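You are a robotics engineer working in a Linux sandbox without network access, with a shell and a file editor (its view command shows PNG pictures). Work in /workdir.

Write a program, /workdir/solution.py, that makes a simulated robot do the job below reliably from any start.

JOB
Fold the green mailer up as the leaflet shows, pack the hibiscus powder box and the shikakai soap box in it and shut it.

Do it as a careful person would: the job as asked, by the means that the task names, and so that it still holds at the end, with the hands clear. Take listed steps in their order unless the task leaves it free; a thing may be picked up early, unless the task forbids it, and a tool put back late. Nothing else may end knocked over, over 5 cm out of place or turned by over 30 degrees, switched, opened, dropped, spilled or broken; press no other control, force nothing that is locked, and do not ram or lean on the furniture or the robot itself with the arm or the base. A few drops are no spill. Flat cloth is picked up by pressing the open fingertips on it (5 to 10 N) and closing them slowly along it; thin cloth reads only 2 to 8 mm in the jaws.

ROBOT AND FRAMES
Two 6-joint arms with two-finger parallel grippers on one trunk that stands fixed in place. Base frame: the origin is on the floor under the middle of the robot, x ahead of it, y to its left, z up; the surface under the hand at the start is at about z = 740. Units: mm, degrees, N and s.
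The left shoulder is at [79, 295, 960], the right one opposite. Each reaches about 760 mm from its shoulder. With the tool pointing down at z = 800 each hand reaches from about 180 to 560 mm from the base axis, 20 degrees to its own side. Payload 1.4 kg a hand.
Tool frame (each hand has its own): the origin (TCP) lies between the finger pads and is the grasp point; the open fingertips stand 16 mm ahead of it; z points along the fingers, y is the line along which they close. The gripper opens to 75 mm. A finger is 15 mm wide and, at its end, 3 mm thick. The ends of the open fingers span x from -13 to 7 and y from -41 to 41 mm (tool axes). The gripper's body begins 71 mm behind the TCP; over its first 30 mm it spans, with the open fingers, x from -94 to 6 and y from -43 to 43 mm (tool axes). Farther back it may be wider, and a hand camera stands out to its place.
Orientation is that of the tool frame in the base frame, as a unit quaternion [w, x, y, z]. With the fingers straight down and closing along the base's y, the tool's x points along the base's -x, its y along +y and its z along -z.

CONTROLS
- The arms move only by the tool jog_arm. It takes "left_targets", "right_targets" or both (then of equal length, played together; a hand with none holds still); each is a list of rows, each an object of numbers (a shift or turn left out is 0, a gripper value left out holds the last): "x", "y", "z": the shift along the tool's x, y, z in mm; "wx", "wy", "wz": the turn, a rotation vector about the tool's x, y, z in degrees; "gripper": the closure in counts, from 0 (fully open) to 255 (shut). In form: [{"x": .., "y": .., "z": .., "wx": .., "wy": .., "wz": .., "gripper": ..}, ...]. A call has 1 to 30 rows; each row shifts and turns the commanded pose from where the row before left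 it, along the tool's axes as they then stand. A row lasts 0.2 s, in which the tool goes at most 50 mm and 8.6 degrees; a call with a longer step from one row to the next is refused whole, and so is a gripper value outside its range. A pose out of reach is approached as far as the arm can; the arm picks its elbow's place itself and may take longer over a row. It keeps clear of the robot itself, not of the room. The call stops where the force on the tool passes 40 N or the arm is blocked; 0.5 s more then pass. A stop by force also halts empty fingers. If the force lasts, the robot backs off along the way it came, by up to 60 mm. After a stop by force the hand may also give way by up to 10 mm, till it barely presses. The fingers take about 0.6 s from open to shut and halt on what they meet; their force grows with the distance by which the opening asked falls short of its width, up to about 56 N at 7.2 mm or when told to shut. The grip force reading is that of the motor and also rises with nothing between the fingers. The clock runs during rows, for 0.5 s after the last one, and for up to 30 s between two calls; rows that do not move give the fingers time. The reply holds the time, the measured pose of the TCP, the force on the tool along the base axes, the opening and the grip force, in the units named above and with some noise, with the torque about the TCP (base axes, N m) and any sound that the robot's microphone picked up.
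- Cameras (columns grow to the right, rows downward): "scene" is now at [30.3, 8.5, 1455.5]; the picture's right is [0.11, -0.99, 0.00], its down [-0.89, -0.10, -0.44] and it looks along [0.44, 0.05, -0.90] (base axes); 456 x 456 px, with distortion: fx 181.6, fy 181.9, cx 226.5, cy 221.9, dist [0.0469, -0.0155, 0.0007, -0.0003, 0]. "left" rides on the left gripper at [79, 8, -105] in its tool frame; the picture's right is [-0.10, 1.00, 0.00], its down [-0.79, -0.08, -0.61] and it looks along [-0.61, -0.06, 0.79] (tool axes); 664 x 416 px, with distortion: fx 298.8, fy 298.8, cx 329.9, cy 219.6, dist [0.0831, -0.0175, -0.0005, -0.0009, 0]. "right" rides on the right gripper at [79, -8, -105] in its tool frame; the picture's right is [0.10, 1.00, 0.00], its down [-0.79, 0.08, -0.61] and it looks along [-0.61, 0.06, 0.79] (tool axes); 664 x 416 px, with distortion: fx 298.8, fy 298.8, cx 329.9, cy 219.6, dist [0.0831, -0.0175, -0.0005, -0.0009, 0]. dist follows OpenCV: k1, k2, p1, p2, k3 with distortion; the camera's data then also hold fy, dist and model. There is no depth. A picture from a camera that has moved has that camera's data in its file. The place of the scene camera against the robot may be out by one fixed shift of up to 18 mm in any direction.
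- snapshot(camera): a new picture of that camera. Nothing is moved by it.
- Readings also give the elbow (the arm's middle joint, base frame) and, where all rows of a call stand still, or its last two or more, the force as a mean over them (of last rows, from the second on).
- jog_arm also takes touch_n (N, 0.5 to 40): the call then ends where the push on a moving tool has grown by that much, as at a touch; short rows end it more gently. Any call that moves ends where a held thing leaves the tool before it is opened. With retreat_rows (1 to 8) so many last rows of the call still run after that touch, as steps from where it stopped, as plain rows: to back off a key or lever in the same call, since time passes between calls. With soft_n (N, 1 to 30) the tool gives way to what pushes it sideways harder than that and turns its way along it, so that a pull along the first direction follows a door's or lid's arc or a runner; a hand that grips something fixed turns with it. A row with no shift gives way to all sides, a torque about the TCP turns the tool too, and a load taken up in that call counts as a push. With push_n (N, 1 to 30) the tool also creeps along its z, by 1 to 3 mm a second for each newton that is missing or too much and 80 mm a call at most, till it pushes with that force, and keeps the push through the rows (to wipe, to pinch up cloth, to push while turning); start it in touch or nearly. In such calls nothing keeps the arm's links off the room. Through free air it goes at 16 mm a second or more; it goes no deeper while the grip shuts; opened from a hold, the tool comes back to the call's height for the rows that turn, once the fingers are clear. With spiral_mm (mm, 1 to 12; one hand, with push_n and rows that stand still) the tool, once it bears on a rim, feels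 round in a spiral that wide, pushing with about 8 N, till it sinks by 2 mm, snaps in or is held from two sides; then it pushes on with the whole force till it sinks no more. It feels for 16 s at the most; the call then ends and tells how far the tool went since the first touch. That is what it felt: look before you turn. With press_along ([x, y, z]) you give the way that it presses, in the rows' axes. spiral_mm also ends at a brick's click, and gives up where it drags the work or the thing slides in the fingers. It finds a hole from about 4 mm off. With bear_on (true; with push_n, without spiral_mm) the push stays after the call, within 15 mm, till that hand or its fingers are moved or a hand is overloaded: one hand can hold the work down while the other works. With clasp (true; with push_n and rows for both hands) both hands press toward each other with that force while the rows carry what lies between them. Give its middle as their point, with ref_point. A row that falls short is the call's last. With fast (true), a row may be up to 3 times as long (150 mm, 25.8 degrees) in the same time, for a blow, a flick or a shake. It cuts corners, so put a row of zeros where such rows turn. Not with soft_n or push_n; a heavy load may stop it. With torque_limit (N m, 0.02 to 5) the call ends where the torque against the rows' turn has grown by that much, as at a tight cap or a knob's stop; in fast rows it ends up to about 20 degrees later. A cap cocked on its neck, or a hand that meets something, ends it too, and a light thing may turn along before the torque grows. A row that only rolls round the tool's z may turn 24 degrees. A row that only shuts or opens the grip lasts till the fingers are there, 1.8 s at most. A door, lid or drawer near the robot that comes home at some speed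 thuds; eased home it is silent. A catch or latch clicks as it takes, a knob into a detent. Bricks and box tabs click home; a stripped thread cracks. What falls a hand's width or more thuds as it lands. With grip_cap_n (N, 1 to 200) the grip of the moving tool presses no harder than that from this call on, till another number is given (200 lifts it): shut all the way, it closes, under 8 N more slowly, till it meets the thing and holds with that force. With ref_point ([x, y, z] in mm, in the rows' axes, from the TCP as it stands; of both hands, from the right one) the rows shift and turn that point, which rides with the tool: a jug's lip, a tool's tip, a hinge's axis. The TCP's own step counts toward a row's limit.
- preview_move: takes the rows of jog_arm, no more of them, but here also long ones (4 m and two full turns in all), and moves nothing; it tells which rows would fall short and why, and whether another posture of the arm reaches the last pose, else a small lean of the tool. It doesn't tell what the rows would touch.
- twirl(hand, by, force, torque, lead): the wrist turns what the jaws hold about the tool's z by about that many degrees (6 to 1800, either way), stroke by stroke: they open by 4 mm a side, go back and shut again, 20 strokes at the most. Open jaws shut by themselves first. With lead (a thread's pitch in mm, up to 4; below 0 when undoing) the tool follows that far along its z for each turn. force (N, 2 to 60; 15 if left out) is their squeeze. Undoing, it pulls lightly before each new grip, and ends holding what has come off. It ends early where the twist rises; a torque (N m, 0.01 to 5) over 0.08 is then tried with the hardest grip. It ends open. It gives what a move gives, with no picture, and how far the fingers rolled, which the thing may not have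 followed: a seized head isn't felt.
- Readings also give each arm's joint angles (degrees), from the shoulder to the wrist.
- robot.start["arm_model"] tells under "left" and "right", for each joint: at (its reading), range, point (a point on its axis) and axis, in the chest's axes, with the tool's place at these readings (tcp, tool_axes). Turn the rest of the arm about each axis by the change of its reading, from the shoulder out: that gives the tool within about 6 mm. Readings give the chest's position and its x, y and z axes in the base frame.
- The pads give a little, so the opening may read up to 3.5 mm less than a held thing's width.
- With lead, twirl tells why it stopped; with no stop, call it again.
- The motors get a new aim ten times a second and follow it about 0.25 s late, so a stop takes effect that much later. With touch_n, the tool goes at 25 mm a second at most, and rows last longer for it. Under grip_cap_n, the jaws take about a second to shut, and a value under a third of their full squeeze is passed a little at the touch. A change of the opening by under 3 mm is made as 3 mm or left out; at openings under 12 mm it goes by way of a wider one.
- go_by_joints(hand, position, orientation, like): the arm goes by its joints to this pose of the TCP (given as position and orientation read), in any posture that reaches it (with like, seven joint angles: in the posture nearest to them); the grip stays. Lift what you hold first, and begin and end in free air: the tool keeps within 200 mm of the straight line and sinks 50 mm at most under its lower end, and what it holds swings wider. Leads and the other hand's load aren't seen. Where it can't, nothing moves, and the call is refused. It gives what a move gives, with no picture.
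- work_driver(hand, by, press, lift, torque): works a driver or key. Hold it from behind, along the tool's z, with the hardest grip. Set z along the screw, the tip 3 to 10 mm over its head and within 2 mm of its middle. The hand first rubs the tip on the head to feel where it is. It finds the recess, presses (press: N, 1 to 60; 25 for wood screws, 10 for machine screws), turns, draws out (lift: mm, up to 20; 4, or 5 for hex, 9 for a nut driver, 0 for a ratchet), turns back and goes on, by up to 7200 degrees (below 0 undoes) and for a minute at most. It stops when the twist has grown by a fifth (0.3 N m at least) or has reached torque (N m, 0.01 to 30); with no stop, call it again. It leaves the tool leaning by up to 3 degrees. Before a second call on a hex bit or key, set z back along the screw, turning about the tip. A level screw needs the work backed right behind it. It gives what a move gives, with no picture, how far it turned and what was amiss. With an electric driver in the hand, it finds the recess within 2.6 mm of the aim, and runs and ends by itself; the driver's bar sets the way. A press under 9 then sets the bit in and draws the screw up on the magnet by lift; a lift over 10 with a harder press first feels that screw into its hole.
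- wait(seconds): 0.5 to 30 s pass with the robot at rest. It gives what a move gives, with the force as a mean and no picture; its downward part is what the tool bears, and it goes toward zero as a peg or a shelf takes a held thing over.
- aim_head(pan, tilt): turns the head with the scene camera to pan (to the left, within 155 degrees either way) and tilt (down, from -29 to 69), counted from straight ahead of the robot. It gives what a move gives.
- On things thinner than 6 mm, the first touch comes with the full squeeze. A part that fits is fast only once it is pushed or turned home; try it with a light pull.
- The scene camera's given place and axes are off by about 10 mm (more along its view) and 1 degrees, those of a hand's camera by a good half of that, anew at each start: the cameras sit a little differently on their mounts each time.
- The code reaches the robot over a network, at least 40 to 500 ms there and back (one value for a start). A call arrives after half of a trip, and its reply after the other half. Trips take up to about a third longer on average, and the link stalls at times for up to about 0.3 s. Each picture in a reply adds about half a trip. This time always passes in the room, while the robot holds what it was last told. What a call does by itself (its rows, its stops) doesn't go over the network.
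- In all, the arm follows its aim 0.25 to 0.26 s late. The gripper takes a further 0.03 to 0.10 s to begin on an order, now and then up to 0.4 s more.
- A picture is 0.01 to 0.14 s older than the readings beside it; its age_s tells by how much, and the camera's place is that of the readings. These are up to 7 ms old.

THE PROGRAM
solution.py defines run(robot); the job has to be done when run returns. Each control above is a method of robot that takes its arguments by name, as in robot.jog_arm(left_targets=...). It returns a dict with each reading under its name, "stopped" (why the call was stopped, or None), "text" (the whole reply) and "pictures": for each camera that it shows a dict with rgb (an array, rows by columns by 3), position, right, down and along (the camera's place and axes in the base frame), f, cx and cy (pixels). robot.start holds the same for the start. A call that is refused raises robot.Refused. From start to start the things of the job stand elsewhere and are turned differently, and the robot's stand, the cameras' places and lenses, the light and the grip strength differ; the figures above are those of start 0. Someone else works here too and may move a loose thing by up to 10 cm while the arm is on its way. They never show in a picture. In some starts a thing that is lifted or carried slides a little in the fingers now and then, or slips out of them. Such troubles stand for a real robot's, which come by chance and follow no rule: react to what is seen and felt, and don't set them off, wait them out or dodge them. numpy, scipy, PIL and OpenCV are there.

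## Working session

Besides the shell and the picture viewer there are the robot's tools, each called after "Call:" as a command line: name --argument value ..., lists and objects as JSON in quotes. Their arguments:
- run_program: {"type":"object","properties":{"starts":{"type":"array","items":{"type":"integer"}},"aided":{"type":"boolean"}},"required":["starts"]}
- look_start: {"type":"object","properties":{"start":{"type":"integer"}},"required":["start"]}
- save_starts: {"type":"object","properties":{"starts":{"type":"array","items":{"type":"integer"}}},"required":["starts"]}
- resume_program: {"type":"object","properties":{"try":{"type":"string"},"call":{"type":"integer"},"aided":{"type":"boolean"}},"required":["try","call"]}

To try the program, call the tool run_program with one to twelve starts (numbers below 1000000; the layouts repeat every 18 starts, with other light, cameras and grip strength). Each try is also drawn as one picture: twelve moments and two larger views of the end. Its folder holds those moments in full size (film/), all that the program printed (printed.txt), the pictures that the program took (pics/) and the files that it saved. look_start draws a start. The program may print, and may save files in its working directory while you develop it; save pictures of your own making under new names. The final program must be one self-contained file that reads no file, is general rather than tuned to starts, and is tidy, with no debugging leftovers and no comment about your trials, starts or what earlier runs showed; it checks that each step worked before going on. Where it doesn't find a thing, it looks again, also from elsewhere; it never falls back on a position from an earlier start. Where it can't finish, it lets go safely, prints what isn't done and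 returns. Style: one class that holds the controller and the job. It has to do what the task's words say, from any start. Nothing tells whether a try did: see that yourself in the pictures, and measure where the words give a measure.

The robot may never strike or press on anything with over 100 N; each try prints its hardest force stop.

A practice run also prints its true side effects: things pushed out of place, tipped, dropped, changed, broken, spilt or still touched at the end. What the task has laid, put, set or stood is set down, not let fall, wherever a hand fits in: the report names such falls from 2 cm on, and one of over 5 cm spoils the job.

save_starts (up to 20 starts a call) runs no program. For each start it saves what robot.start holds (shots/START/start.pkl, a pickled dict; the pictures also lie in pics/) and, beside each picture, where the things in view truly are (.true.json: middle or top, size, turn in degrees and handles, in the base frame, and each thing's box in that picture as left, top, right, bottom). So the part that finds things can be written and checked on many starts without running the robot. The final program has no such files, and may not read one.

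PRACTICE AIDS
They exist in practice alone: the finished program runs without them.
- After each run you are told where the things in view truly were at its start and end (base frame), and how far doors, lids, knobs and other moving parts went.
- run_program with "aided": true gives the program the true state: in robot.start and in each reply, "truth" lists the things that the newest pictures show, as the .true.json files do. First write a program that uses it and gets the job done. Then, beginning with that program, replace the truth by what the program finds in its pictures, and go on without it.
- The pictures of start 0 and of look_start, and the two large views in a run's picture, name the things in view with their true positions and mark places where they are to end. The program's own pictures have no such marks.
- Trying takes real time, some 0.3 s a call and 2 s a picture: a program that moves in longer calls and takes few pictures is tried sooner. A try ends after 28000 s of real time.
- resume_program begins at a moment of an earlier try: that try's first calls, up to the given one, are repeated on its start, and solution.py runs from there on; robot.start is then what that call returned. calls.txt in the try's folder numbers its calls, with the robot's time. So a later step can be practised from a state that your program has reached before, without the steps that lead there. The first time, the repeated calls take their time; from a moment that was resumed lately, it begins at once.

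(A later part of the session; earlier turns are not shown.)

```bash
cd /workdir; ls; wc -l src/*.py; cat dev/main.py; cat dev/b.sh; cat dev/off.py
```

```text
dev
geo.py
pics
runs
shots
solution.py
src
start0
   373 src/a_geometry.py
   391 src/b_vision.py
   457 src/c_control.py
   232 src/d_looking.py
   424 src/e_placing.py
   530 src/f_folding.py
     4 src/g_run.py
  2411 total

def run(robot): main(robot,stop='front wall')
# sh dev/b.sh [main file]: development build
cd /workdir; cat src/[a-f]_*.py dev/devwrap.py dev/${1:-main}.py > solution.py; python3 -c "import ast;ast.parse(open('solution.py').read())"
"""offline job object from a saved state"""
import glob,pickle,time,sys
exec(''.join(open(f).read() for f in sorted(glob.glob('/workdir/src/[a-f]_*.py'))))
np.set_printoptions(precision=1,suppress=True,linewidth=220)
class Fake:
    class Refused(Exception): pass
    def __init__(s):
        s.start={'text':'','stopped':None}
        for h in SIDE:
            c=forward(h,REST); s.start.update({h+'_position':c.tcp,h+'_orientation':np.roll(Rotation.from_matrix(c.tool).as_quat(),1),h+'_opening':0,h+'_gripper_force':0})
def job(path):
    j=MailerJob(Fake()); d=pickle.load(open(path,'rb')); j.__dict__.update({k:d[k] for k in('errors','pose','angles','boxes','packed','scene_camera')}); j.room=Room(*d['room']); return j
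def explain(j,script,pose,rigid=ARM_BALLS,thr=8):
    poses=np.array([pose],float); yaw,centre=on_table(poses); resting={h:j.balls(h,REST[None],0) for h in SIDE}; arms=dict(resting); worst={}
    for i,m in enumerate(script):
        if m.tcp is None: arms[m.hand]=resting[m.hand]; continue
        q,margin,cmd=j.postures(m,poses); chain=forward(m.hand,q)._replace(tcp=centre+yaw@m.tcp,tool=yaw@m.tool); balls=arms[m.hand]=arm_balls(chain,m.opening)
        own=(balls[:,:rigid]-centre[:,None])@yaw; card=panel_cuboids(panel_frames(m.angles))
        apart=norm(balls[:,:BULKY_BALLS,None]-arms[OTHER[m.hand]][:,None,:BULKY_BALLS])-RADII[:BULKY_BALLS]-RADII[:BULKY_BALLS,None]
        jn=np.minimum(q-LIMITS[:,0],LIMITS[:,1]-q)[0].argmin()+1
        v={f'joint{jn}':margin[0],'cmd':joint_margin(cmd)[0]+5,'room':j.room_gap(balls,RADII)[0],'trunk':(cuboid_gap(balls,TRUNK)-RADII).min(),'card':(cuboid_gap(own,card)-RADII[:rigid]).min(),'table':(own[...,2]-RADII[:rigid]).min(),'arms':min(apart[:,:ARM_BALLS].min(),apart[...,:ARM_BALLS].min()),'cardlee':j.card_leeway(m.angles,poses)[0]}
        if m.place[2]<6: v['support']=on_map(j.room.support,centre+yaw@m.place)[0]
        for k,a in v.items():
            if a<worst.get(k,(thr*(1 if k[0]=='j' or k in('cmd','cardlee') else 3),))[0]: worst[k]=(round(a),i,m.hand[0],m.place.round().astype(int).tolist())
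    return worst
```

```bash
cd /workdir; cat src/e_placing.py
```

```text
    # ------------------------------------------------------------------- where to work from

    def rehearse(self, variant, angles=None):
        """The moments that an action would pass, thinned out, and the folds that it would leave."""
        state = dict(vars(self))
        self.goal, self.jaws, self.holding, self.clicked = dict(self.goal), dict(self.jaws), set(), set()
        self.flip, self.worker, self.angles, self.script = *variant[:2], angles or self.angles, []
        variant.action()
        moments, angles = self.script, self.angles
        vars(self).update(state)
        script, last = [], {}
        for moment in moments:
            before = last.get(moment.hand)
            if (before is None or before.tcp is None or moment.tcp is None or norm(moment.tcp - before.tcp) > 15
                    or abs(moment.tool - before.tool).max() > 0.1 or norm(moment.force - before.force) > 5):
                script.append(moment)
                last[moment.hand] = moment
        return script, angles

    def card_leeway(self, angles, poses):
        """How far the mailer stays from what stands about and from tipping off the table."""
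        points = placed(card_samples(angles), poses)
        gap = np.minimum(on_map(self.room.things, points), cuboid_gap(points, TRUNK[:1])).min(-1)
        weight = placed(face_points(angles).mean(0)[None], poses)[..., 0, :]
        return np.minimum(gap + 5, on_map(self.room.support, weight) - 50) / 2

    def leeway(self, script, poses, rigid=ARM_BALLS):
        """What a script has to spare with the mailer at each pose; rigid balls must miss the card."""
        moves = [moment for moment in script if moment.tcp is not None]
        (yaw, centre), alive = on_table(poses), np.arange(len(poses))
        for moment in moves[::5] + moves[2::5]:
            alive = alive[inverse(moment.hand, centre[alive] + yaw[alive] @ moment.tcp,
                                  yaw[alive] @ moment.tool)[1] > HOPELESS]
        spare, arms = np.full(len(poses), HOPELESS), {}
        spare[alive] = AMPLE
        for moment in script:
            if moment.tcp is None:
                arms.pop(moment.hand, None)
                continue
            q, margin, command = self.postures(moment, poses[alive])
            turn, origin = yaw[alive], centre[alive]
            chain = forward(moment.hand, q)._replace(tcp=origin + turn @ moment.tcp, tool=turn @ moment.tool)
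            balls = arms[moment.hand] = arm_balls(chain, moment.opening)
            own, card = (balls[:, :rigid] - origin[:, None]) @ turn, panel_cuboids(panel_frames(moment.angles))
            gaps = [self.room_gap(balls, RADII) - 5, (cuboid_gap(balls, TRUNK) - RADII).min(1) - 3,
                    (np.minimum(cuboid_gap(own, card), own[..., 2]) - RADII[:rigid]).min(1) + 4]
            if len(arms) == 2:
                gaps += [arm_gap(arms[hand], arms[OTHER[hand]]) - 8 for hand in SIDE]
            if moment.place[2] < 13 or moment.force[2] < -8:
                gaps.append(on_map(self.room.support, origin + turn @ moment.place) - 10)
            least = np.min([spare[alive], margin, joint_margin(command) + 5, *np.array(gaps) / 2], 0)
            spare[alive], keep = np.maximum(least, HOPELESS), least > HOPELESS
            alive, arms = alive[keep], {hand: balls[keep] for hand, balls in arms.items()}
        return spare

    def discomfort(self, script, poses):
        """The cost of doing a script with the mailer at each pose."""
        spare = self.leeway(script, poses.reshape(-1, 3)).reshape(poses.shape[:-1])
        alive = spare > HOPELESS
        for moment in [moment for moment in script if moment.tcp is not None][::12]:
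            spare[alive] = np.minimum(spare[alive], self.card_leeway(moment.angles, poses[alive]))
        return np.where(spare > HOPELESS, 40 * (AMPLE - spare) + 60 * np.maximum(3 - spare, 0), 1e4)

    def tolls(self, box_toll=6):
        """The cost of taking the mailer, as it is now, one step through each of POSES."""
        toll = 4 + 15 * np.maximum(6 - self.card_leeway(self.angles, POSES), 0)
        card, (yaw, centre) = depth_inside(discs(card_samples(self.angles), 20)), on_table(POSES)
        for name in set(self.boxes) - self.packed:
            corners = (box_corners(name, self.boxes[name]) - centre[..., None, :]) @ yaw
            toll += box_toll * (on_map(card, corners).max(-1) > -5)
        toll[[0, -1]] = toll[:, [0, -1]] = 1e3
        return toll

    def course(self, cost, toll):
        """The cost still to come from each of POSES, and the cheapest chain of poses from here.

        As the mailer is not placed exactly, it ends where the poses round about are cheap too.
        """
        steps = np.mgrid[-1:2, -1:2, -1:2].transpose(1, 2, 3, 0)
        about = uniform_filter(np.minimum(cost, 1000), 3, mode='wrap')
        to_come = cost = cost + 0.3 * (about - about.min())
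        for _ in range(70):
            to_come = np.minimum(cost, grey_erosion(to_come, structure=-3 * norm(steps), mode='wrap') + toll)
        cell = np.int32(np.round((self.pose - POSES[0, 0, 0]) / POSE_STEP))
        cells = [np.r_[np.clip(cell[:2], 1, np.array(cost.shape[:2]) - 2), cell[2]]]
        while len(cells) < 80:
            here, around = tuple(cells[-1] % cost.shape), cells[-1] + steps.reshape(-1, 3)
            if to_come[here] >= cost[here]:
                break
            cells.append(around[np.argmin(to_come[tuple((around % cost.shape).T)] + 3 * norm(steps).ravel())])
        return to_come, np.array([self.pose, *POSES[0, 0, 0] + np.array(cells)[1:] * POSE_STEP])

    def zone(self, script, pose, path=()):
        """Map of the distance into where the card or the hands' low parts pass at a box's height."""
        points = [placed(card_samples(self.angles), step) for step in path]
        moves = [moment for moment in script if moment.tcp is not None]
        points += [placed(card_samples(moment.angles), pose) for moment in moves[::12]]
        radii = [np.full(len(part), 14) for part in points]
        for moment in moves:
            points.append(self.balls(moment.hand, self.postures(moment, pose)[0], moment.opening))
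            radii.append(RADII + 8)
        points, radii = np.concatenate(points), np.concatenate(radii)
        low = points[:, 2] - radii < TABLE + 28
        return depth_inside(cv2.morphologyEx(np.uint8(discs(points[low], radii[low])), cv2.MORPH_CLOSE, np.ones((9, 9))) > 0)

    def foresee(self, stages):
        """Notes where the stages will probably need room, so that boxes are put out of their way."""
        angles, pose, poses = self.angles, self.pose, POSES[::2, ::2, ::2].reshape(-1, 3)
        for stage in stages:
            scripts, ends = zip(*(self.rehearse(variant, angles) for variant in stage.variants))
            away = norm(np.c_[(poses - pose)[:, :2], 3 * wrap(poses[:, 2] - pose[2])])
            cost = np.array([self.discomfort(script, poses) for script in scripts]) + 0.3 * away
            variant, best = np.unravel_index(np.argmin(cost), cost.shape)
            angles, pose = ends[variant], poses[best]
            self.later_zones[stage.title] = self.zone(scripts[variant], pose)

    def prepare(self, stage):
        """Moves the mailer, and boxes that are in the way, till a stage can be done; says how."""
        self.spot_boxes(self.view('scene'))
        for name in sorted(set(BOXES) - self.packed - set(self.boxes)):
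            self.locate_box(name)
        scripts, fields, movable = [self.rehearse(variant)[0] for variant in stage.variants], None, True

        def costs(poses):
            return [self.discomfort(script, poses) + (self.blocking(variant.box, [variant.worker], poses) if variant.box else 0)
                    for script, variant in zip(scripts, stage.variants)]

        for attempt in range(18):
            here = np.ravel(costs(self.pose[None]))
            slack, path = 160 + 15 * attempt, [self.pose]
            if movable and min(here) > slack:
                fields, toll = fields or costs(POSES), self.tolls()
                to_come, path = self.course(np.min(fields, 0), toll)
            if len(path) == 1 or min(here) < at_poses(to_come, path[:1])[0] + slack:
                self.require(min(here) < 1e4, 'there is no room to work')
                if not self.clear_boxes(self.zone(scripts[np.argmin(here)], self.pose)):
                    return stage.variants[np.argmin(here)]
                continue
            best = np.argmin([at_poses(field, path[-1:])[0] for field in fields])
            if self.clear_boxes(self.zone(scripts[best], path[-1], path)):
                continue
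            if self.angles['front'] > 60 and self.carry(path):
                self.look()
            else:
                movable = self.drag(to_come, toll)
        raise Setback('the mailer could not be brought into place')

    # ------------------------------------------------------------------------ moving the mailer

    def front_grip(self, x, tool, height, angle=89, force=0, opening=None):
        """Fingers on either face of the standing front wall."""
        return Way(on_card('front', {'front': angle}, x, -56.5 - height + CARD / 2), spin(X, 90 - angle) @ tool,
                   -force * Z, opening=opening)

    def take_front(self, hand, x, tool):
        grip = partial(self.front_grip, x, tool, angle=self.angles['front'])
        self.approach(hand, grip(110, opening=32), grip(76))
        self.move(hand, grip(36), step=10)
        self.pinch(hand, self.front_grip(x, tool, 36)._replace(folds={'front': 89}))

    def let_go(self, hand):
        way = self.goal[hand]._replace(force=0 * Z, folds={})
        self.move(hand, way, way, way._replace(opening=30), way, way, way._replace(place=way.place + 78 * Z), step=20)

    def carry(self, path):
        """Slides the mailer along as much of a path as one grip on its front wall allows."""
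        self.flip, options = 1, []
        for hand in SIDE:
            for toward, lean, x in product((0, 180), (0, 20, 38, -20), (28, -28)):
                tool = leaning(lean, toward)
                reach, hold = ([self.moment(hand, self.front_grip(x, tool, height))] for height in (110, 36))
                spare = np.minimum.accumulate(np.minimum(self.leeway(reach, path, BULKY_BALLS),
                                                         self.leeway(hold, path, BULKY_BALLS)))
                steps = np.sum(spare > 2)
                options.append((steps + 0.2 * spare[steps - 1] - 0.01 * abs(lean), steps, hand, x, tool))
        _, steps, hand, x, tool = max(options, key=lambda option: option[0])
        if steps < 2:
            return False
        self.rest(OTHER[hand])
        self.take_front(hand, x, tool)
        way, rows = self.front_grip(x, tool, 38), []
        for self.pose in np.r_[path[:1], (path[:steps - 2] + path[1:steps - 1] + path[2:steps]) / 3, [path[steps - 1]]]:
            rows += self.rows_to(hand, rows[-1] if rows else self.aim[hand], way, 14, 3.5)
        self.play(hand, rows)
        self.check_card(hand)
        self.let_go(hand)
        return True

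    def plan_drag(self, to_come, toll):
        """The fingertip's pulls on the flat card, best first, each judged with the best one after it."""
        pulls = np.concatenate([length * np.stack(cos_sin(np.arange(0, 360, 22.5)), 1)
                                for length in (20, 45, 80, 130, 200)])
        folded = norm(np.array([on_card(list(PANELS)[panel_at(grab)], self.angles, *grab) for grab in GRABS])
                      - np.c_[GRABS, 0 * GRABS[:, 0]]) > 8
        grabs, pulls = np.repeat(GRABS[~folded], len(pulls), 0), np.tile(pulls, (np.sum(~folded), 1))

        def pulled(poses):
            ends, start = dragged(poses, grabs, pulls)
            tips = np.array([start, start + pulls])
            reach = np.min([norm(tips - base[:2]).max(0) for base in ARM_BASE.values()], 0)
            able = (reach < 540) & np.all((tips[..., 0] > 250) & (on_map(self.room.support, tips) > 25), 0)
            fare = (at_poses(toll, ends) + at_poses(toll, (poses + ends) / 2)) * norm(pulls) / 80
            return ends, np.where(able, 12 + fare, np.inf)

        ends, fare = pulled(self.pose[None])
        able = np.nonzero(np.isfinite(fare))[0]
        further, second_fare = pulled(ends[able, None])
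        stopping, going_on = at_poses(to_come, ends[able]), (at_poses(to_come, further) + second_fare).min(1)
        order = able[np.argsort(fare[able] + np.minimum(stopping, going_on) + 0.3 * stopping)]
        return zip(grabs[order], pulls[order], ends[order])

    def finger_pull(self, start, pull, height):
        """A hand and its lean for drawing a fingertip from start (base frame), and the ways of it."""
        self.flip, options = 1, []
        for hand, lean, roll in product(SIDE, (0, 18, 36, 55), (0, 70, -70)):
            tool = leaning(lean, heading(start + pull / 2 - ARM_BASE[hand][:2])) @ spin(Z, roll)
            ways = [Way(*self.from_base(np.r_[at, TABLE + height + up], tool), opening=0)
                    for at, up in ((start, 55), (start, 0), (start + pull, 0), (start + pull, 55))]
            spare = self.leeway([self.moment(hand, way) for way in ways], self.pose[None], BULKY_BALLS)[0]
            options.append((spare - 0.06 * lean - 0.01 * abs(roll), hand, ways))
        merit, hand, ways = max(options, key=lambda option: option[0])
        return (hand, ways) if merit > 1 else None

    def pull(self, hand, ways, force):
        hover, start, end, _ = ways
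        self.approach(hand, hover, start._replace(place=start.place + 9 * Z))
        self.move(hand, start._replace(place=start.place - 6 * Z), start._replace(force=-force * Z), step=10)
        self.move(hand, end._replace(force=force * (0.55 * unit(end.place - start.place) - Z)), step=14)
        self.lift_off(hand, 55)
        self.rest(*SIDE)

    def drag(self, to_come, toll):
        """Draws the flat mailer some way with a fingertip, and says whether that can be done."""
        for grab, pull, end in islice(self.plan_drag(to_come, toll), 40):
            plan = self.finger_pull(placed(np.r_[grab, 0][None], self.pose)[0, :2], pull, CARD / 2)
            if plan:
                if not self.clear_boxes(self.zone([], end, np.linspace(self.pose, end, 8))):
                    self.pull(*plan, 6)
                    self.pose = (self.pose + 3 * end) / 4
                    self.glance()
                return True
        return False

    # ------------------------------------------------------------------------- moving the boxes

    def box_way(self, pose, lean, height, opening=None):
        """Fingers across a box at a pose of the base frame."""
        return Way(*self.from_base(np.r_[pose[:2], TABLE + height], leaning(lean, pose[2])), point=PAD_CENTRE,
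                   opening=opening)

    def box_postures(self, hand, poses, lean):
        """Joint readings, and their margins, on a box at each pose and above it."""
        tools = leaning(lean, poses[:, 2])
        return [readings_for(hand, self.errors[hand], on_table(poses)[1] + height * Z - tools @ PAD_CENTRE, tools)
                for height in (11, 75)]

    def box_leeway(self, hand, name, poses, lean, without=()):
        """What the hand has to spare on a box at each pose; with without=None, only within its reach."""
        spare = np.full(len(poses), AMPLE)
        for q, margin in self.box_postures(hand, poses, lean):
            spare = np.minimum(spare, margin)
            if without is not None:
                spare = np.minimum(spare, self.clearance(hand, q, FULL_OPENING, (name, 'table', *without)) / 2 + 3)
        return spare

    def box_grips(self, name, hands, leans, without=()):
        """The ways to take a box, best first: hand, lean and the box's pose as that grip has it."""
        poses = self.boxes[name] + [[0, 0, 0], [0, 0, 180]]
        grips = [(spare - 0.05 * abs(lean), hand, lean, pose) for hand, lean in product(hands, leans)
                 for spare, pose in zip(self.box_leeway(hand, name, poses, lean, without), poses) if spare > 2.5]
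        return [grip[1:] for grip in sorted(grips, key=lambda grip: -grip[0])]

    def blocking(self, name, packers, poses):
        """The cost of the mailer's standing, at each pose, between the arms and a box.

        A box that no packer can take as it lies costs more, as it has to be moved first.
        """
        direct = self.box_grips(name, packers, [PACKING_LEAN], ['mailer'])
        place = self.boxes[name][:2]
        grips = direct or self.box_grips(name, SIDE, BOX_LEANS, ['mailer'])[:2] or [
            (hand, PACKING_LEAN, np.r_[place, heading(place - ARM_BASE[hand][:2])]) for hand in SIDE]
        (yaw, centre), card, gaps = on_table(poses), panel_cuboids(panel_frames(self.angles)), []
        for hand, lean, pose in grips:
            q = np.concatenate([q for q, _ in self.box_postures(hand, pose[None], lean)])
            balls = self.balls(hand, q, FULL_OPENING)[:, :BULKY_BALLS:2].reshape(-1, 3)
            gap = cuboid_gap((balls - centre[..., None, :]) @ yaw, card) - np.tile(RADII[:BULKY_BALLS:2], 2)
            gaps.append(gap.min(-1))
        return 12 * np.maximum(45 - np.max(gaps, 0), 0) + (0 if direct else 200)

    def make_way(self, name):
        """Slides the mailer out from between the arms and a box, and says whether it did."""
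        if self.angles['front'] < 60 or self.blocking(name, (), self.pose) < 300:
            return False
        if not self.carry(self.course(self.blocking(name, (), POSES), self.tolls(150))[1]):
            return False
        self.look()
        return True

    def has_box(self, hand, name):
        return abs(self.reading[hand + '_opening'] - BOXES[name][1] + 1) < 6

    def pick(self, hand, name, pose, lean):
        """Takes a box after a last look at it; gives the pose that it had."""
        self.fly(hand, self.box_way(pose, lean, 80, FULL_OPENING))
        found = find_box(self.view(hand), name, self.on_the_table)
        if found and found[1] < 2.5:
            change = found[0] - pose
            change[2] = wrap(2 * change[2]) / 2
            self.boxes[name], pose = found[0], pose + change
            self.require(norm(change) < 20, f'the {name} was moved')
        else:
            self.spot_boxes(self.view('scene'))
            self.require(norm(self.boxes[name][:2] - pose[:2]) < 15, f'the {name} was moved')
        at = partial(self.box_way, pose, lean)
        self.move(hand, at(36))
        self.settle(hand)
        self.move(hand, at(11), step=10)
        self.require(self.reached(hand)[2] < 18, f'the fingers came down on the {name}')
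        self.grip(hand, 0, rows=7, cap=18)
        self.require(self.has_box(hand, name), f'the {name} is not in the jaws')
        tool = leaning(lean, pose[2])
        self.load[hand] = (box_corners(name, pose) - on_table(pose)[1] - 11 * Z) @ tool + PAD_CENTRE
        del self.boxes[name]
        self.move(hand, at(60), step=15)
        return pose

    def set_down(self, hand, name, at, *slide):
        """Lowers a box from 35 mm and lets go; at gives the way for a height, slide what comes between."""
        self.move(hand, at(35), step=12)
        self.settle(hand, 1.5, 2)
        self.require(self.has_box(hand, name), f'the {name} slipped out')
        self.move(hand, at(8), *slide, step=6)
        self.move(hand, self.goal[hand]._replace(force=0 * Z, opening=BOXES[name][1] + 7),
                  *[self.goal[hand]._replace(force=0 * Z)] * 2, at(14), at(65), step=15)
        self.load[hand] = None

    def put(self, hand, name, pose, lean):
        at = partial(self.box_way, pose, lean)
        self.fly(hand, at(60))
        self.set_down(hand, name, at)
        self.boxes[name] = pose

    def transfer(self, name, grip, deliver):
        """Picks a box and delivers it; if that fails with the box in hand, it is put back."""
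        self.flip, (hand, lean, pose) = 1, grip
        pose = self.pick(hand, name, pose, lean)
        try:
            deliver()
        except Setback:
            if self.load[hand] is not None and self.has_box(hand, name):
                self.put(hand, name, pose, lean)
            raise

    def parking_places(self, name, zone):
        """Poses for a box outside a zone, and the cost of each."""
        spots = MAP_POINTS[::4, ::4].reshape(-1, 3)
        card = depth_inside(discs(self.card_points(), 14))
        free = (on_map(self.room.support, spots) > 55) & (on_map(self.room.things, spots) > 65) & (
            on_map(card, spots) < -65)
        for other in set(self.boxes) - self.packed - {name}:
            free &= norm(spots[:, :2] - self.boxes[other][:2]) > 115
        poses = np.array([(x, y, yaw) for x, y, _ in spots[free] for yaw in range(-180, 180, 20)])
        cost = 20 * np.maximum(intrusion(zone, name, poses) + 20, 0) + 0.05 * norm(poses[:, :2] - self.boxes[name][:2])
        for later in self.later_zones.values():
            cost += np.clip(intrusion(later, name, poses) + 45, 0, 40)
        return poses, cost

    def packing_cost(self, name, poses, packers, without=('mailer',)):
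        """How hard it would be to take a box for packing from each pose."""
        spare = np.max([self.box_leeway(hand, name, poses + [0, 0, turn], PACKING_LEAN, without)
                        for hand in packers or SIDE for turn in (0, 180)], 0)
        return (40 if packers else 6) * np.clip(10 - spare, 0, 14)

    def park(self, name, zone, packers=()):
        """Puts a box out of a zone, where it can be taken for packing (by one of the packers).

        Says whether it was moved: it is left if no place is much farther out of the zone.
        """
        self.locate_box(name)
        self.rest(*SIDE)
        poses, cost = self.parking_places(name, zone)
        rough_cost, options = cost + self.packing_cost(name, poses, packers, None), []
        for hand, lean, pose in self.box_grips(name, SIDE, BOX_LEANS)[:5]:
            order = np.argsort(rough_cost + 10 * (AMPLE - self.box_leeway(hand, name, poses, lean, None)))
            best = np.r_[order[:100], order[100:800:7]]
            spare = self.box_leeway(hand, name, poses[best], lean)
            total = cost[best] + self.packing_cost(name, poses[best], packers) + 10 * (AMPLE - spare)
            total[spare < 3] = np.inf
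            options.append((total.min() + 10 * len(options), (hand, lean, pose), poses[best[np.argmin(total)]]))
        total, grip, target = min(options, key=lambda option: option[0], default=(np.inf, None, None))
        if not np.isfinite(total):
            if not self.make_way(name):
                self.draw_box(name)
        elif packers or intrusion(zone, name, target) < intrusion(zone, name, self.boxes[name]) - 12:
            self.transfer(name, grip, partial(self.put, grip[0], name, target, grip[1]))
        else:
            return False
        return True

    def draw_box(self, name):
        """Draws a box that cannot be gripped to where it can, with a fingertip on its top."""
        start = self.boxes[name]
        pulls = np.concatenate([length * np.stack([*cos_sin(np.arange(0, 360, 15)), np.zeros(24)], 1)
                                for length in (30, 60, 90, 130)])
        ends, passed = start + pulls, start + pulls * np.array([0.5, 1])[:, None, None]
        others = [box_corners(other, pose) for other, pose in self.boxes.items() if other not in {name, *self.packed}]
        in_the_way = np.maximum(depth_inside(discs(np.concatenate([self.card_points(), *others]), 22)), -self.room.things)
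        room = np.minimum(on_map(self.room.support, ends) - 45, -intrusion(in_the_way, name, passed).max(0))
        spare = np.max([self.box_leeway(hand, name, ends + [0, 0, turn], lean)
                        for hand, lean, turn in product(SIDE, BOX_LEANS, (0, 180))], 0)
        merit = np.minimum(spare, 10) + np.minimum(room, 0) - 0.02 * norm(pulls)
        for end in ends[np.argsort(-merit)[:12]]:
            plan = self.finger_pull(start[:2], (end - start)[:2], BOXES[name][2] - 1)
            if plan:
                self.pull(*plan, 5)
                self.boxes[name] = end
                return
        raise Setback(f'the {name} cannot be reached')

    def clear_boxes(self, zone):
        """Parks a box that lies in a zone, and says whether it did."""
        return any(intrusion(zone, name, self.boxes[name]) > -4 and self.park(name, zone)
                   for name in sorted(set(self.boxes) - self.packed))
```

```bash
cd /workdir; cat src/d_looking.py; cat src/g_run.py
```

```text
    # -------------------------------------------------------------------------------- looking

    def view(self, camera):
        picture = self.robot.snapshot(camera=camera)['pictures'][camera]
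        arms = [self.balls(hand, self.joints(hand), self.reading[hand + '_opening']) for hand in SIDE]
        if camera == 'scene':
            given = nearest_rotation(np.transpose([picture[key] for key in ('right', 'down', 'along')]))
            axes, place = self.scene_camera or (given, np.array(picture['position'], float))
        else:
            axes, place = camera_pose(camera, self.errors[camera], self.joints(camera))
        view = make_view(picture, axes, place, arms, self.wood.get(camera, USUAL_WOOD))
        self.wood[camera] = view.wood
        return view

    def viewpoints(self, hand, points, heights, opening):
        """Free postures from which the hand's camera sees the points.

        Gives the postures, the cameras' axes and places, and the share of the points in sight.
        """
        count, middle = 4000, points.mean(0)
        leans = self.random.uniform([-40, -45, 0], [40, 10, 0], (count, 3))
        tools = from_vector(leans) @ spin(Z, self.random.uniform(-120, 120, count)) @ DOWN
        tcps = self.random.uniform([-260, -260, heights[0]], [160, 260, heights[1]], (count, 3))
        q, margin = readings_for(hand, self.errors[hand], tcps + np.r_[middle[:2], TABLE], tools)
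        q = q[margin > 10]
        axes, places = camera_pose(hand, self.errors[hand], q)
        local = (points - places[:, None]) @ axes
        right, down = np.moveaxis(local[..., :2] / np.maximum(local[..., 2:], 1), -1, 0)
        free = (down < -0.2) | (abs(right) > 0.1 + opening / 250 + 0.8 * (down + 0.2))
        share = np.mean(free & (abs(right) < 0.95) & (down > -0.64) & (down < 0.55) & (local[..., 2] > 130), 1)
        best = np.argsort(-share)[:250]
        best = best[self.clearance(hand, q[best], opening) > 28]
        self.require(len(best) > 0, 'there is no place to look from')
        return q[best], axes[best], places[best], share[best]

    def close_view(self, hand, points, earlier=(), heights=(90, 300)):
        """A picture of the points from near by, and from another side than the earlier views."""
        q, _, places, share = self.viewpoints(hand, points, heights, 0)
        sight = places - points.mean(0)
        merit = share / np.sqrt(norm(sight)) * np.minimum(1, unit(sight)[:, 2] / 0.7)
        for view in earlier:
            merit *= np.minimum(1, 0.3 + norm(unit(sight) - unit(view.place - points.mean(0))))
        merit *= 1 - 0.001 * abs(q - self.joints(hand)).max(1)
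        self.travel(hand, q[np.argmax(merit)], 0)
        return self.view(hand)

    def card_points(self):
        return placed(card_samples(self.angles), self.pose)

    def roughly(self, scene, reach=120, turn=40):
        """The mailer's pose as the scene camera shows it."""
        pose = search_pose([scene], self.pose, self.angles, reach, turn)
        return fit_mailer([scene], [(0.1, 0.01)], pose, self.angles, {}, (3, 2, 2))

    def mailer_moved(self):
        scene = self.view('scene')
        stayed = fit_mailer([scene], [(0.1, 0.01)], self.pose, self.angles, {}, (2, 2))
        if stayed.share > 0.6:
            return False
        found = self.roughly(scene)
        return norm((found.pose - self.pose) * [1, 1, 2.5]) > 15 and found.share > stayed.share + 0.15

    @staticmethod
    def loose_folds(angles):
        """The folds that are not shut in by a standing side."""
        return [name for name in FOLDS if name[:-1] not in ('top', 'inner', 'back ear', 'front ear')
                or angles['outer' + name[-1]] < STANDING]

    def read_folds(self, views, pose):
        """Fits the mailer to the views, trying each fold that is being worked on through its whole range."""
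        doubts = [(1, 0.2)] * len(views)

        def fitted(pose, angles, reaches):
            spreads = {name: 4 for name in self.loose_folds(angles) if angles[name] != 0}
            return fit_mailer(views, doubts, pose, angles, spreads, reaches)

        fit = fitted(pose, self.angles, (9, 5, 3))
        angles = fit.angles
        for side in 'RL':
            if 'outer' + side in self.moving and angles['outer' + side] > 10:
                angles = scan_folds(fit.views, fit.pose, angles, ['outer' + side, 'top' + side, 'inner' + side], SIDE_SHAPES)
        for name in [name for name in self.loose_folds(angles) if name in self.moving]:
            least = -12 if 'ear' in name or 'wing' in name else 0
            angles = scan_folds(fit.views, fit.pose, angles, [name], np.arange(least, 125, 4.0)[:, None])
        return fitted(fit.pose, angles, (5, 3, 2))

    def look(self, *hands):
        """Measures the mailer's pose and folds with the cameras of free hands."""
        if self.script is not None:
            return
        hands, views = (hands or tuple(SIDE)) * 2, []
        for attempt in range(3):
            for hand in hands[:2]:
                views.append(self.close_view(hand, self.card_points(), views))
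            starts = [self.pose, search_pose(views[-2:], self.pose, self.angles, 40, 16)]
            if norm((starts[1] - starts[0]) * [1, 1, 2.5]) < 6:
                starts.pop()
            fit = max((self.read_folds(views[-3:], start) for start in starts), key=lambda fit: fit.share)
            if fit.share > 0.62 - 0.1 * attempt:
                self.pose, self.angles = fit.pose, fit.angles
                return
            if not self.holding:
                self.rest(*SIDE)
                self.pose = self.roughly(self.view('scene'), 160, 180 if attempt else 60).pose
        raise Setback('the mailer cannot be made out')

    def on_the_table(self, point):
        return self.room is None or on_map(self.room.support, point) > -30

    def in_mailer(self, point):
        return np.all(abs((point - on_table(self.pose)[1]) @ spin(Z, self.pose[2]))[:2] < [72, 38])

    def spot_boxes(self, scene):
        """Notes where the scene camera shows the boxes that were not yet packed."""
        for name in sorted(set(BOXES) - self.packed):
            found = find_box(scene, name, self.on_the_table)
            if found and len(self.clicked) == 2 and self.in_mailer(on_table(found[0])[1]):
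                self.packed.add(name)
            elif found and found[1] < 5:
                self.boxes[name] = found[0]

    def glance(self):
        """A quick look from above at the mailer and the boxes."""
        scene = self.view('scene')
        self.pose = self.roughly(scene).pose
        self.spot_boxes(scene)

    def locate_box(self, name):
        """Measures a box's pose with a hand's camera, searching for it if it is not where it was."""
        views, hand = [], 'left'
        for attempt in range(5):
            if attempt or name not in self.boxes:
                self.rest(*SIDE)
                self.boxes.pop(name, None)
                self.spot_boxes(self.view('scene'))
                self.require(name not in self.packed, f'the {name} already lies in the mailer')
            if name in self.boxes:
                hand = 'left' if self.boxes[name][1] > 0 else 'right'
                points, heights = box_corners(name, self.boxes[name]), (70, 220)
            else:
                hand, heights = OTHER[hand], (200, 320)
                points = MAP_POINTS[::8, ::8][self.room.support[::8, ::8] > 0]
                points = points[norm(points - ARM_BASE[hand]) < 700]
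            views.append(self.close_view(hand, points, views, heights))
            found = find_box(views[-1], name, self.on_the_table)
            if found and found[1] < 2.5:
                self.boxes[name] = found[0]
                return
        raise Setback(f'the {name} cannot be found')

    def survey(self):
        """Finds the blank, the boxes and the free room from above, with the arms drawn in."""
        for hand in SIDE:
            chain = forward(hand, np.linspace(self.joints(hand), REST, 16))
            self.play(hand, [(tcp, tool, FULL_OPENING) for tcp, tool in zip(chain.tcp, chain.tool)])
        for pan, tilt in ((0, 60), (-30, 55), (30, 55)):
            self.call('aim_head', pan=pan, tilt=tilt)
            scene = self.view('scene')
            self.pose = np.array([390.0, -100, 0])
            fit = self.roughly(scene, 220, 180)
            if fit.share > 0.3:
                self.pose = fit.pose
                self.spot_boxes(scene)
                self.room = map_room(scene, [], self.pose, self.boxes.values())
                return scene
        raise Setback('the flat mailer is not in sight')

    def sight_blank(self, hand, count, taken):
        """Pictures of the flat blank and the fingertips from postures that differ much."""
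        q, axes, places, share = self.viewpoints(hand, self.card_points(), (55, 130), FULL_OPENING)
        tips = CAMERA_AXES[hand].T @ (FINGER_END * [[1, 1, 1], [1, -1, 1]] - CAMERA_PLACE[hand]).T
        sight = np.swapaxes(axes @ tips, 1, 2)
        behind = places[:, None] + sight * (TABLE - places[:, None, 2:]) / np.minimum(sight[..., 2:], -1)
        card = depth_inside(panel_at((MAP_POINTS - on_table(self.pose)[1]) @ spin(Z, self.pose[2])) >= 0)
        on_card = np.mean(on_map(card, behind) > 35, 1)
        weights, chosen = np.array([2, 2, 1, 1, 1, 0.6]), []
        for i in range(count):
            apart = cdist(q * weights, np.array([REST, *taken, *chosen]) * weights).min(1)
            chosen.append(q[np.argmax(apart * np.minimum(share, 0.6)**2 * (1 + on_card * (i % 2) * 2))])
        sightings, fingertips = [], []
        for posture in sorted(chosen, key=lambda posture: posture[5]):
            self.travel(hand, posture, FULL_OPENING)
            view = self.view(hand)
            pose = search_pose([view], self.pose, {}, 60, 12)
            fit = fit_mailer([view], [(12, 3)], pose, self.angles, {}, (20, 12, 6, 4, 3, 2))
            fingertips += [(hand, view, *tip) for tip in find_fingertips(view, hand)]
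            if fit.share > 0.6 and len(fit.edges[0].panel) > 50:
                sightings.append((hand, self.joints(hand), view, fit.edges[0]))
        self.rest(hand)
        return sightings, fingertips

    def calibrate(self):
        """Learns how arms and cameras differ from their readings, with the flat blank as the pattern."""
        sightings, fingertips = [], []
        for _ in range(4):
            scene = self.view('scene')
            before = self.roughly(scene).pose
            for hand in SIDE:
                taken = [q for seen_by, q, _, _ in sightings if seen_by == hand]
                if len(taken) < 6 or sum(tip[0] == hand for tip in fingertips) < 3:
                    more, tips = self.sight_blank(hand, max(8 - len(taken), 4), taken)
                    sightings, fingertips = sightings + more, fingertips + tips
            scene = self.view('scene')
            after = self.roughly(scene).pose
            if norm((after - before) * [1, 1, 2.5]) > 6:
                self.pose, sightings = after, []
                continue
            for _ in range(2):
                pose, errors, misfits = solve_arm_errors(self.errors, self.pose, sightings, fingertips)
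                sightings = [sighting for sighting, misfit in zip(sightings, misfits) if misfit < 1.5]
                if len(sightings) == len(misfits):
                    break
            if all(sum(s[0] == hand for s in sightings) >= 6 and sum(t[0] == hand for t in fingertips) >= 3
                   for hand in SIDE):
                self.pose, self.errors = pose, errors
                self.align_scene(scene, after, sightings)
                return
        raise Setback('the cameras could not be calibrated')

    def align_scene(self, scene, apparent, sightings):
        """Corrects the scene camera so that it agrees with the hands, and maps the room again."""
        for doubt in ((0.1, 0.01), (10, 0.7)):
            fit = fit_mailer([scene], [doubt], apparent, self.angles, {}, (3, 2, 2))
            turn, apparent = spin(Z, self.pose[2] - fit.pose[2]), self.pose
            place = turn @ (fit.views[0].place - on_table(fit.pose)[1]) + on_table(self.pose)[1]
            scene = scene._replace(axes=turn @ fit.views[0].axes, place=place)
        self.scene_camera = scene.axes, scene.place
        self.spot_boxes(scene)
        views = [view._replace(**dict(zip(('axes', 'place'), camera_pose(hand, self.errors[hand], q))))
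                 for hand, q, view, _ in sightings]
        self.room = map_room(scene, views, self.pose, self.boxes.values())


def run(robot):
    MailerJob(robot).do()
```

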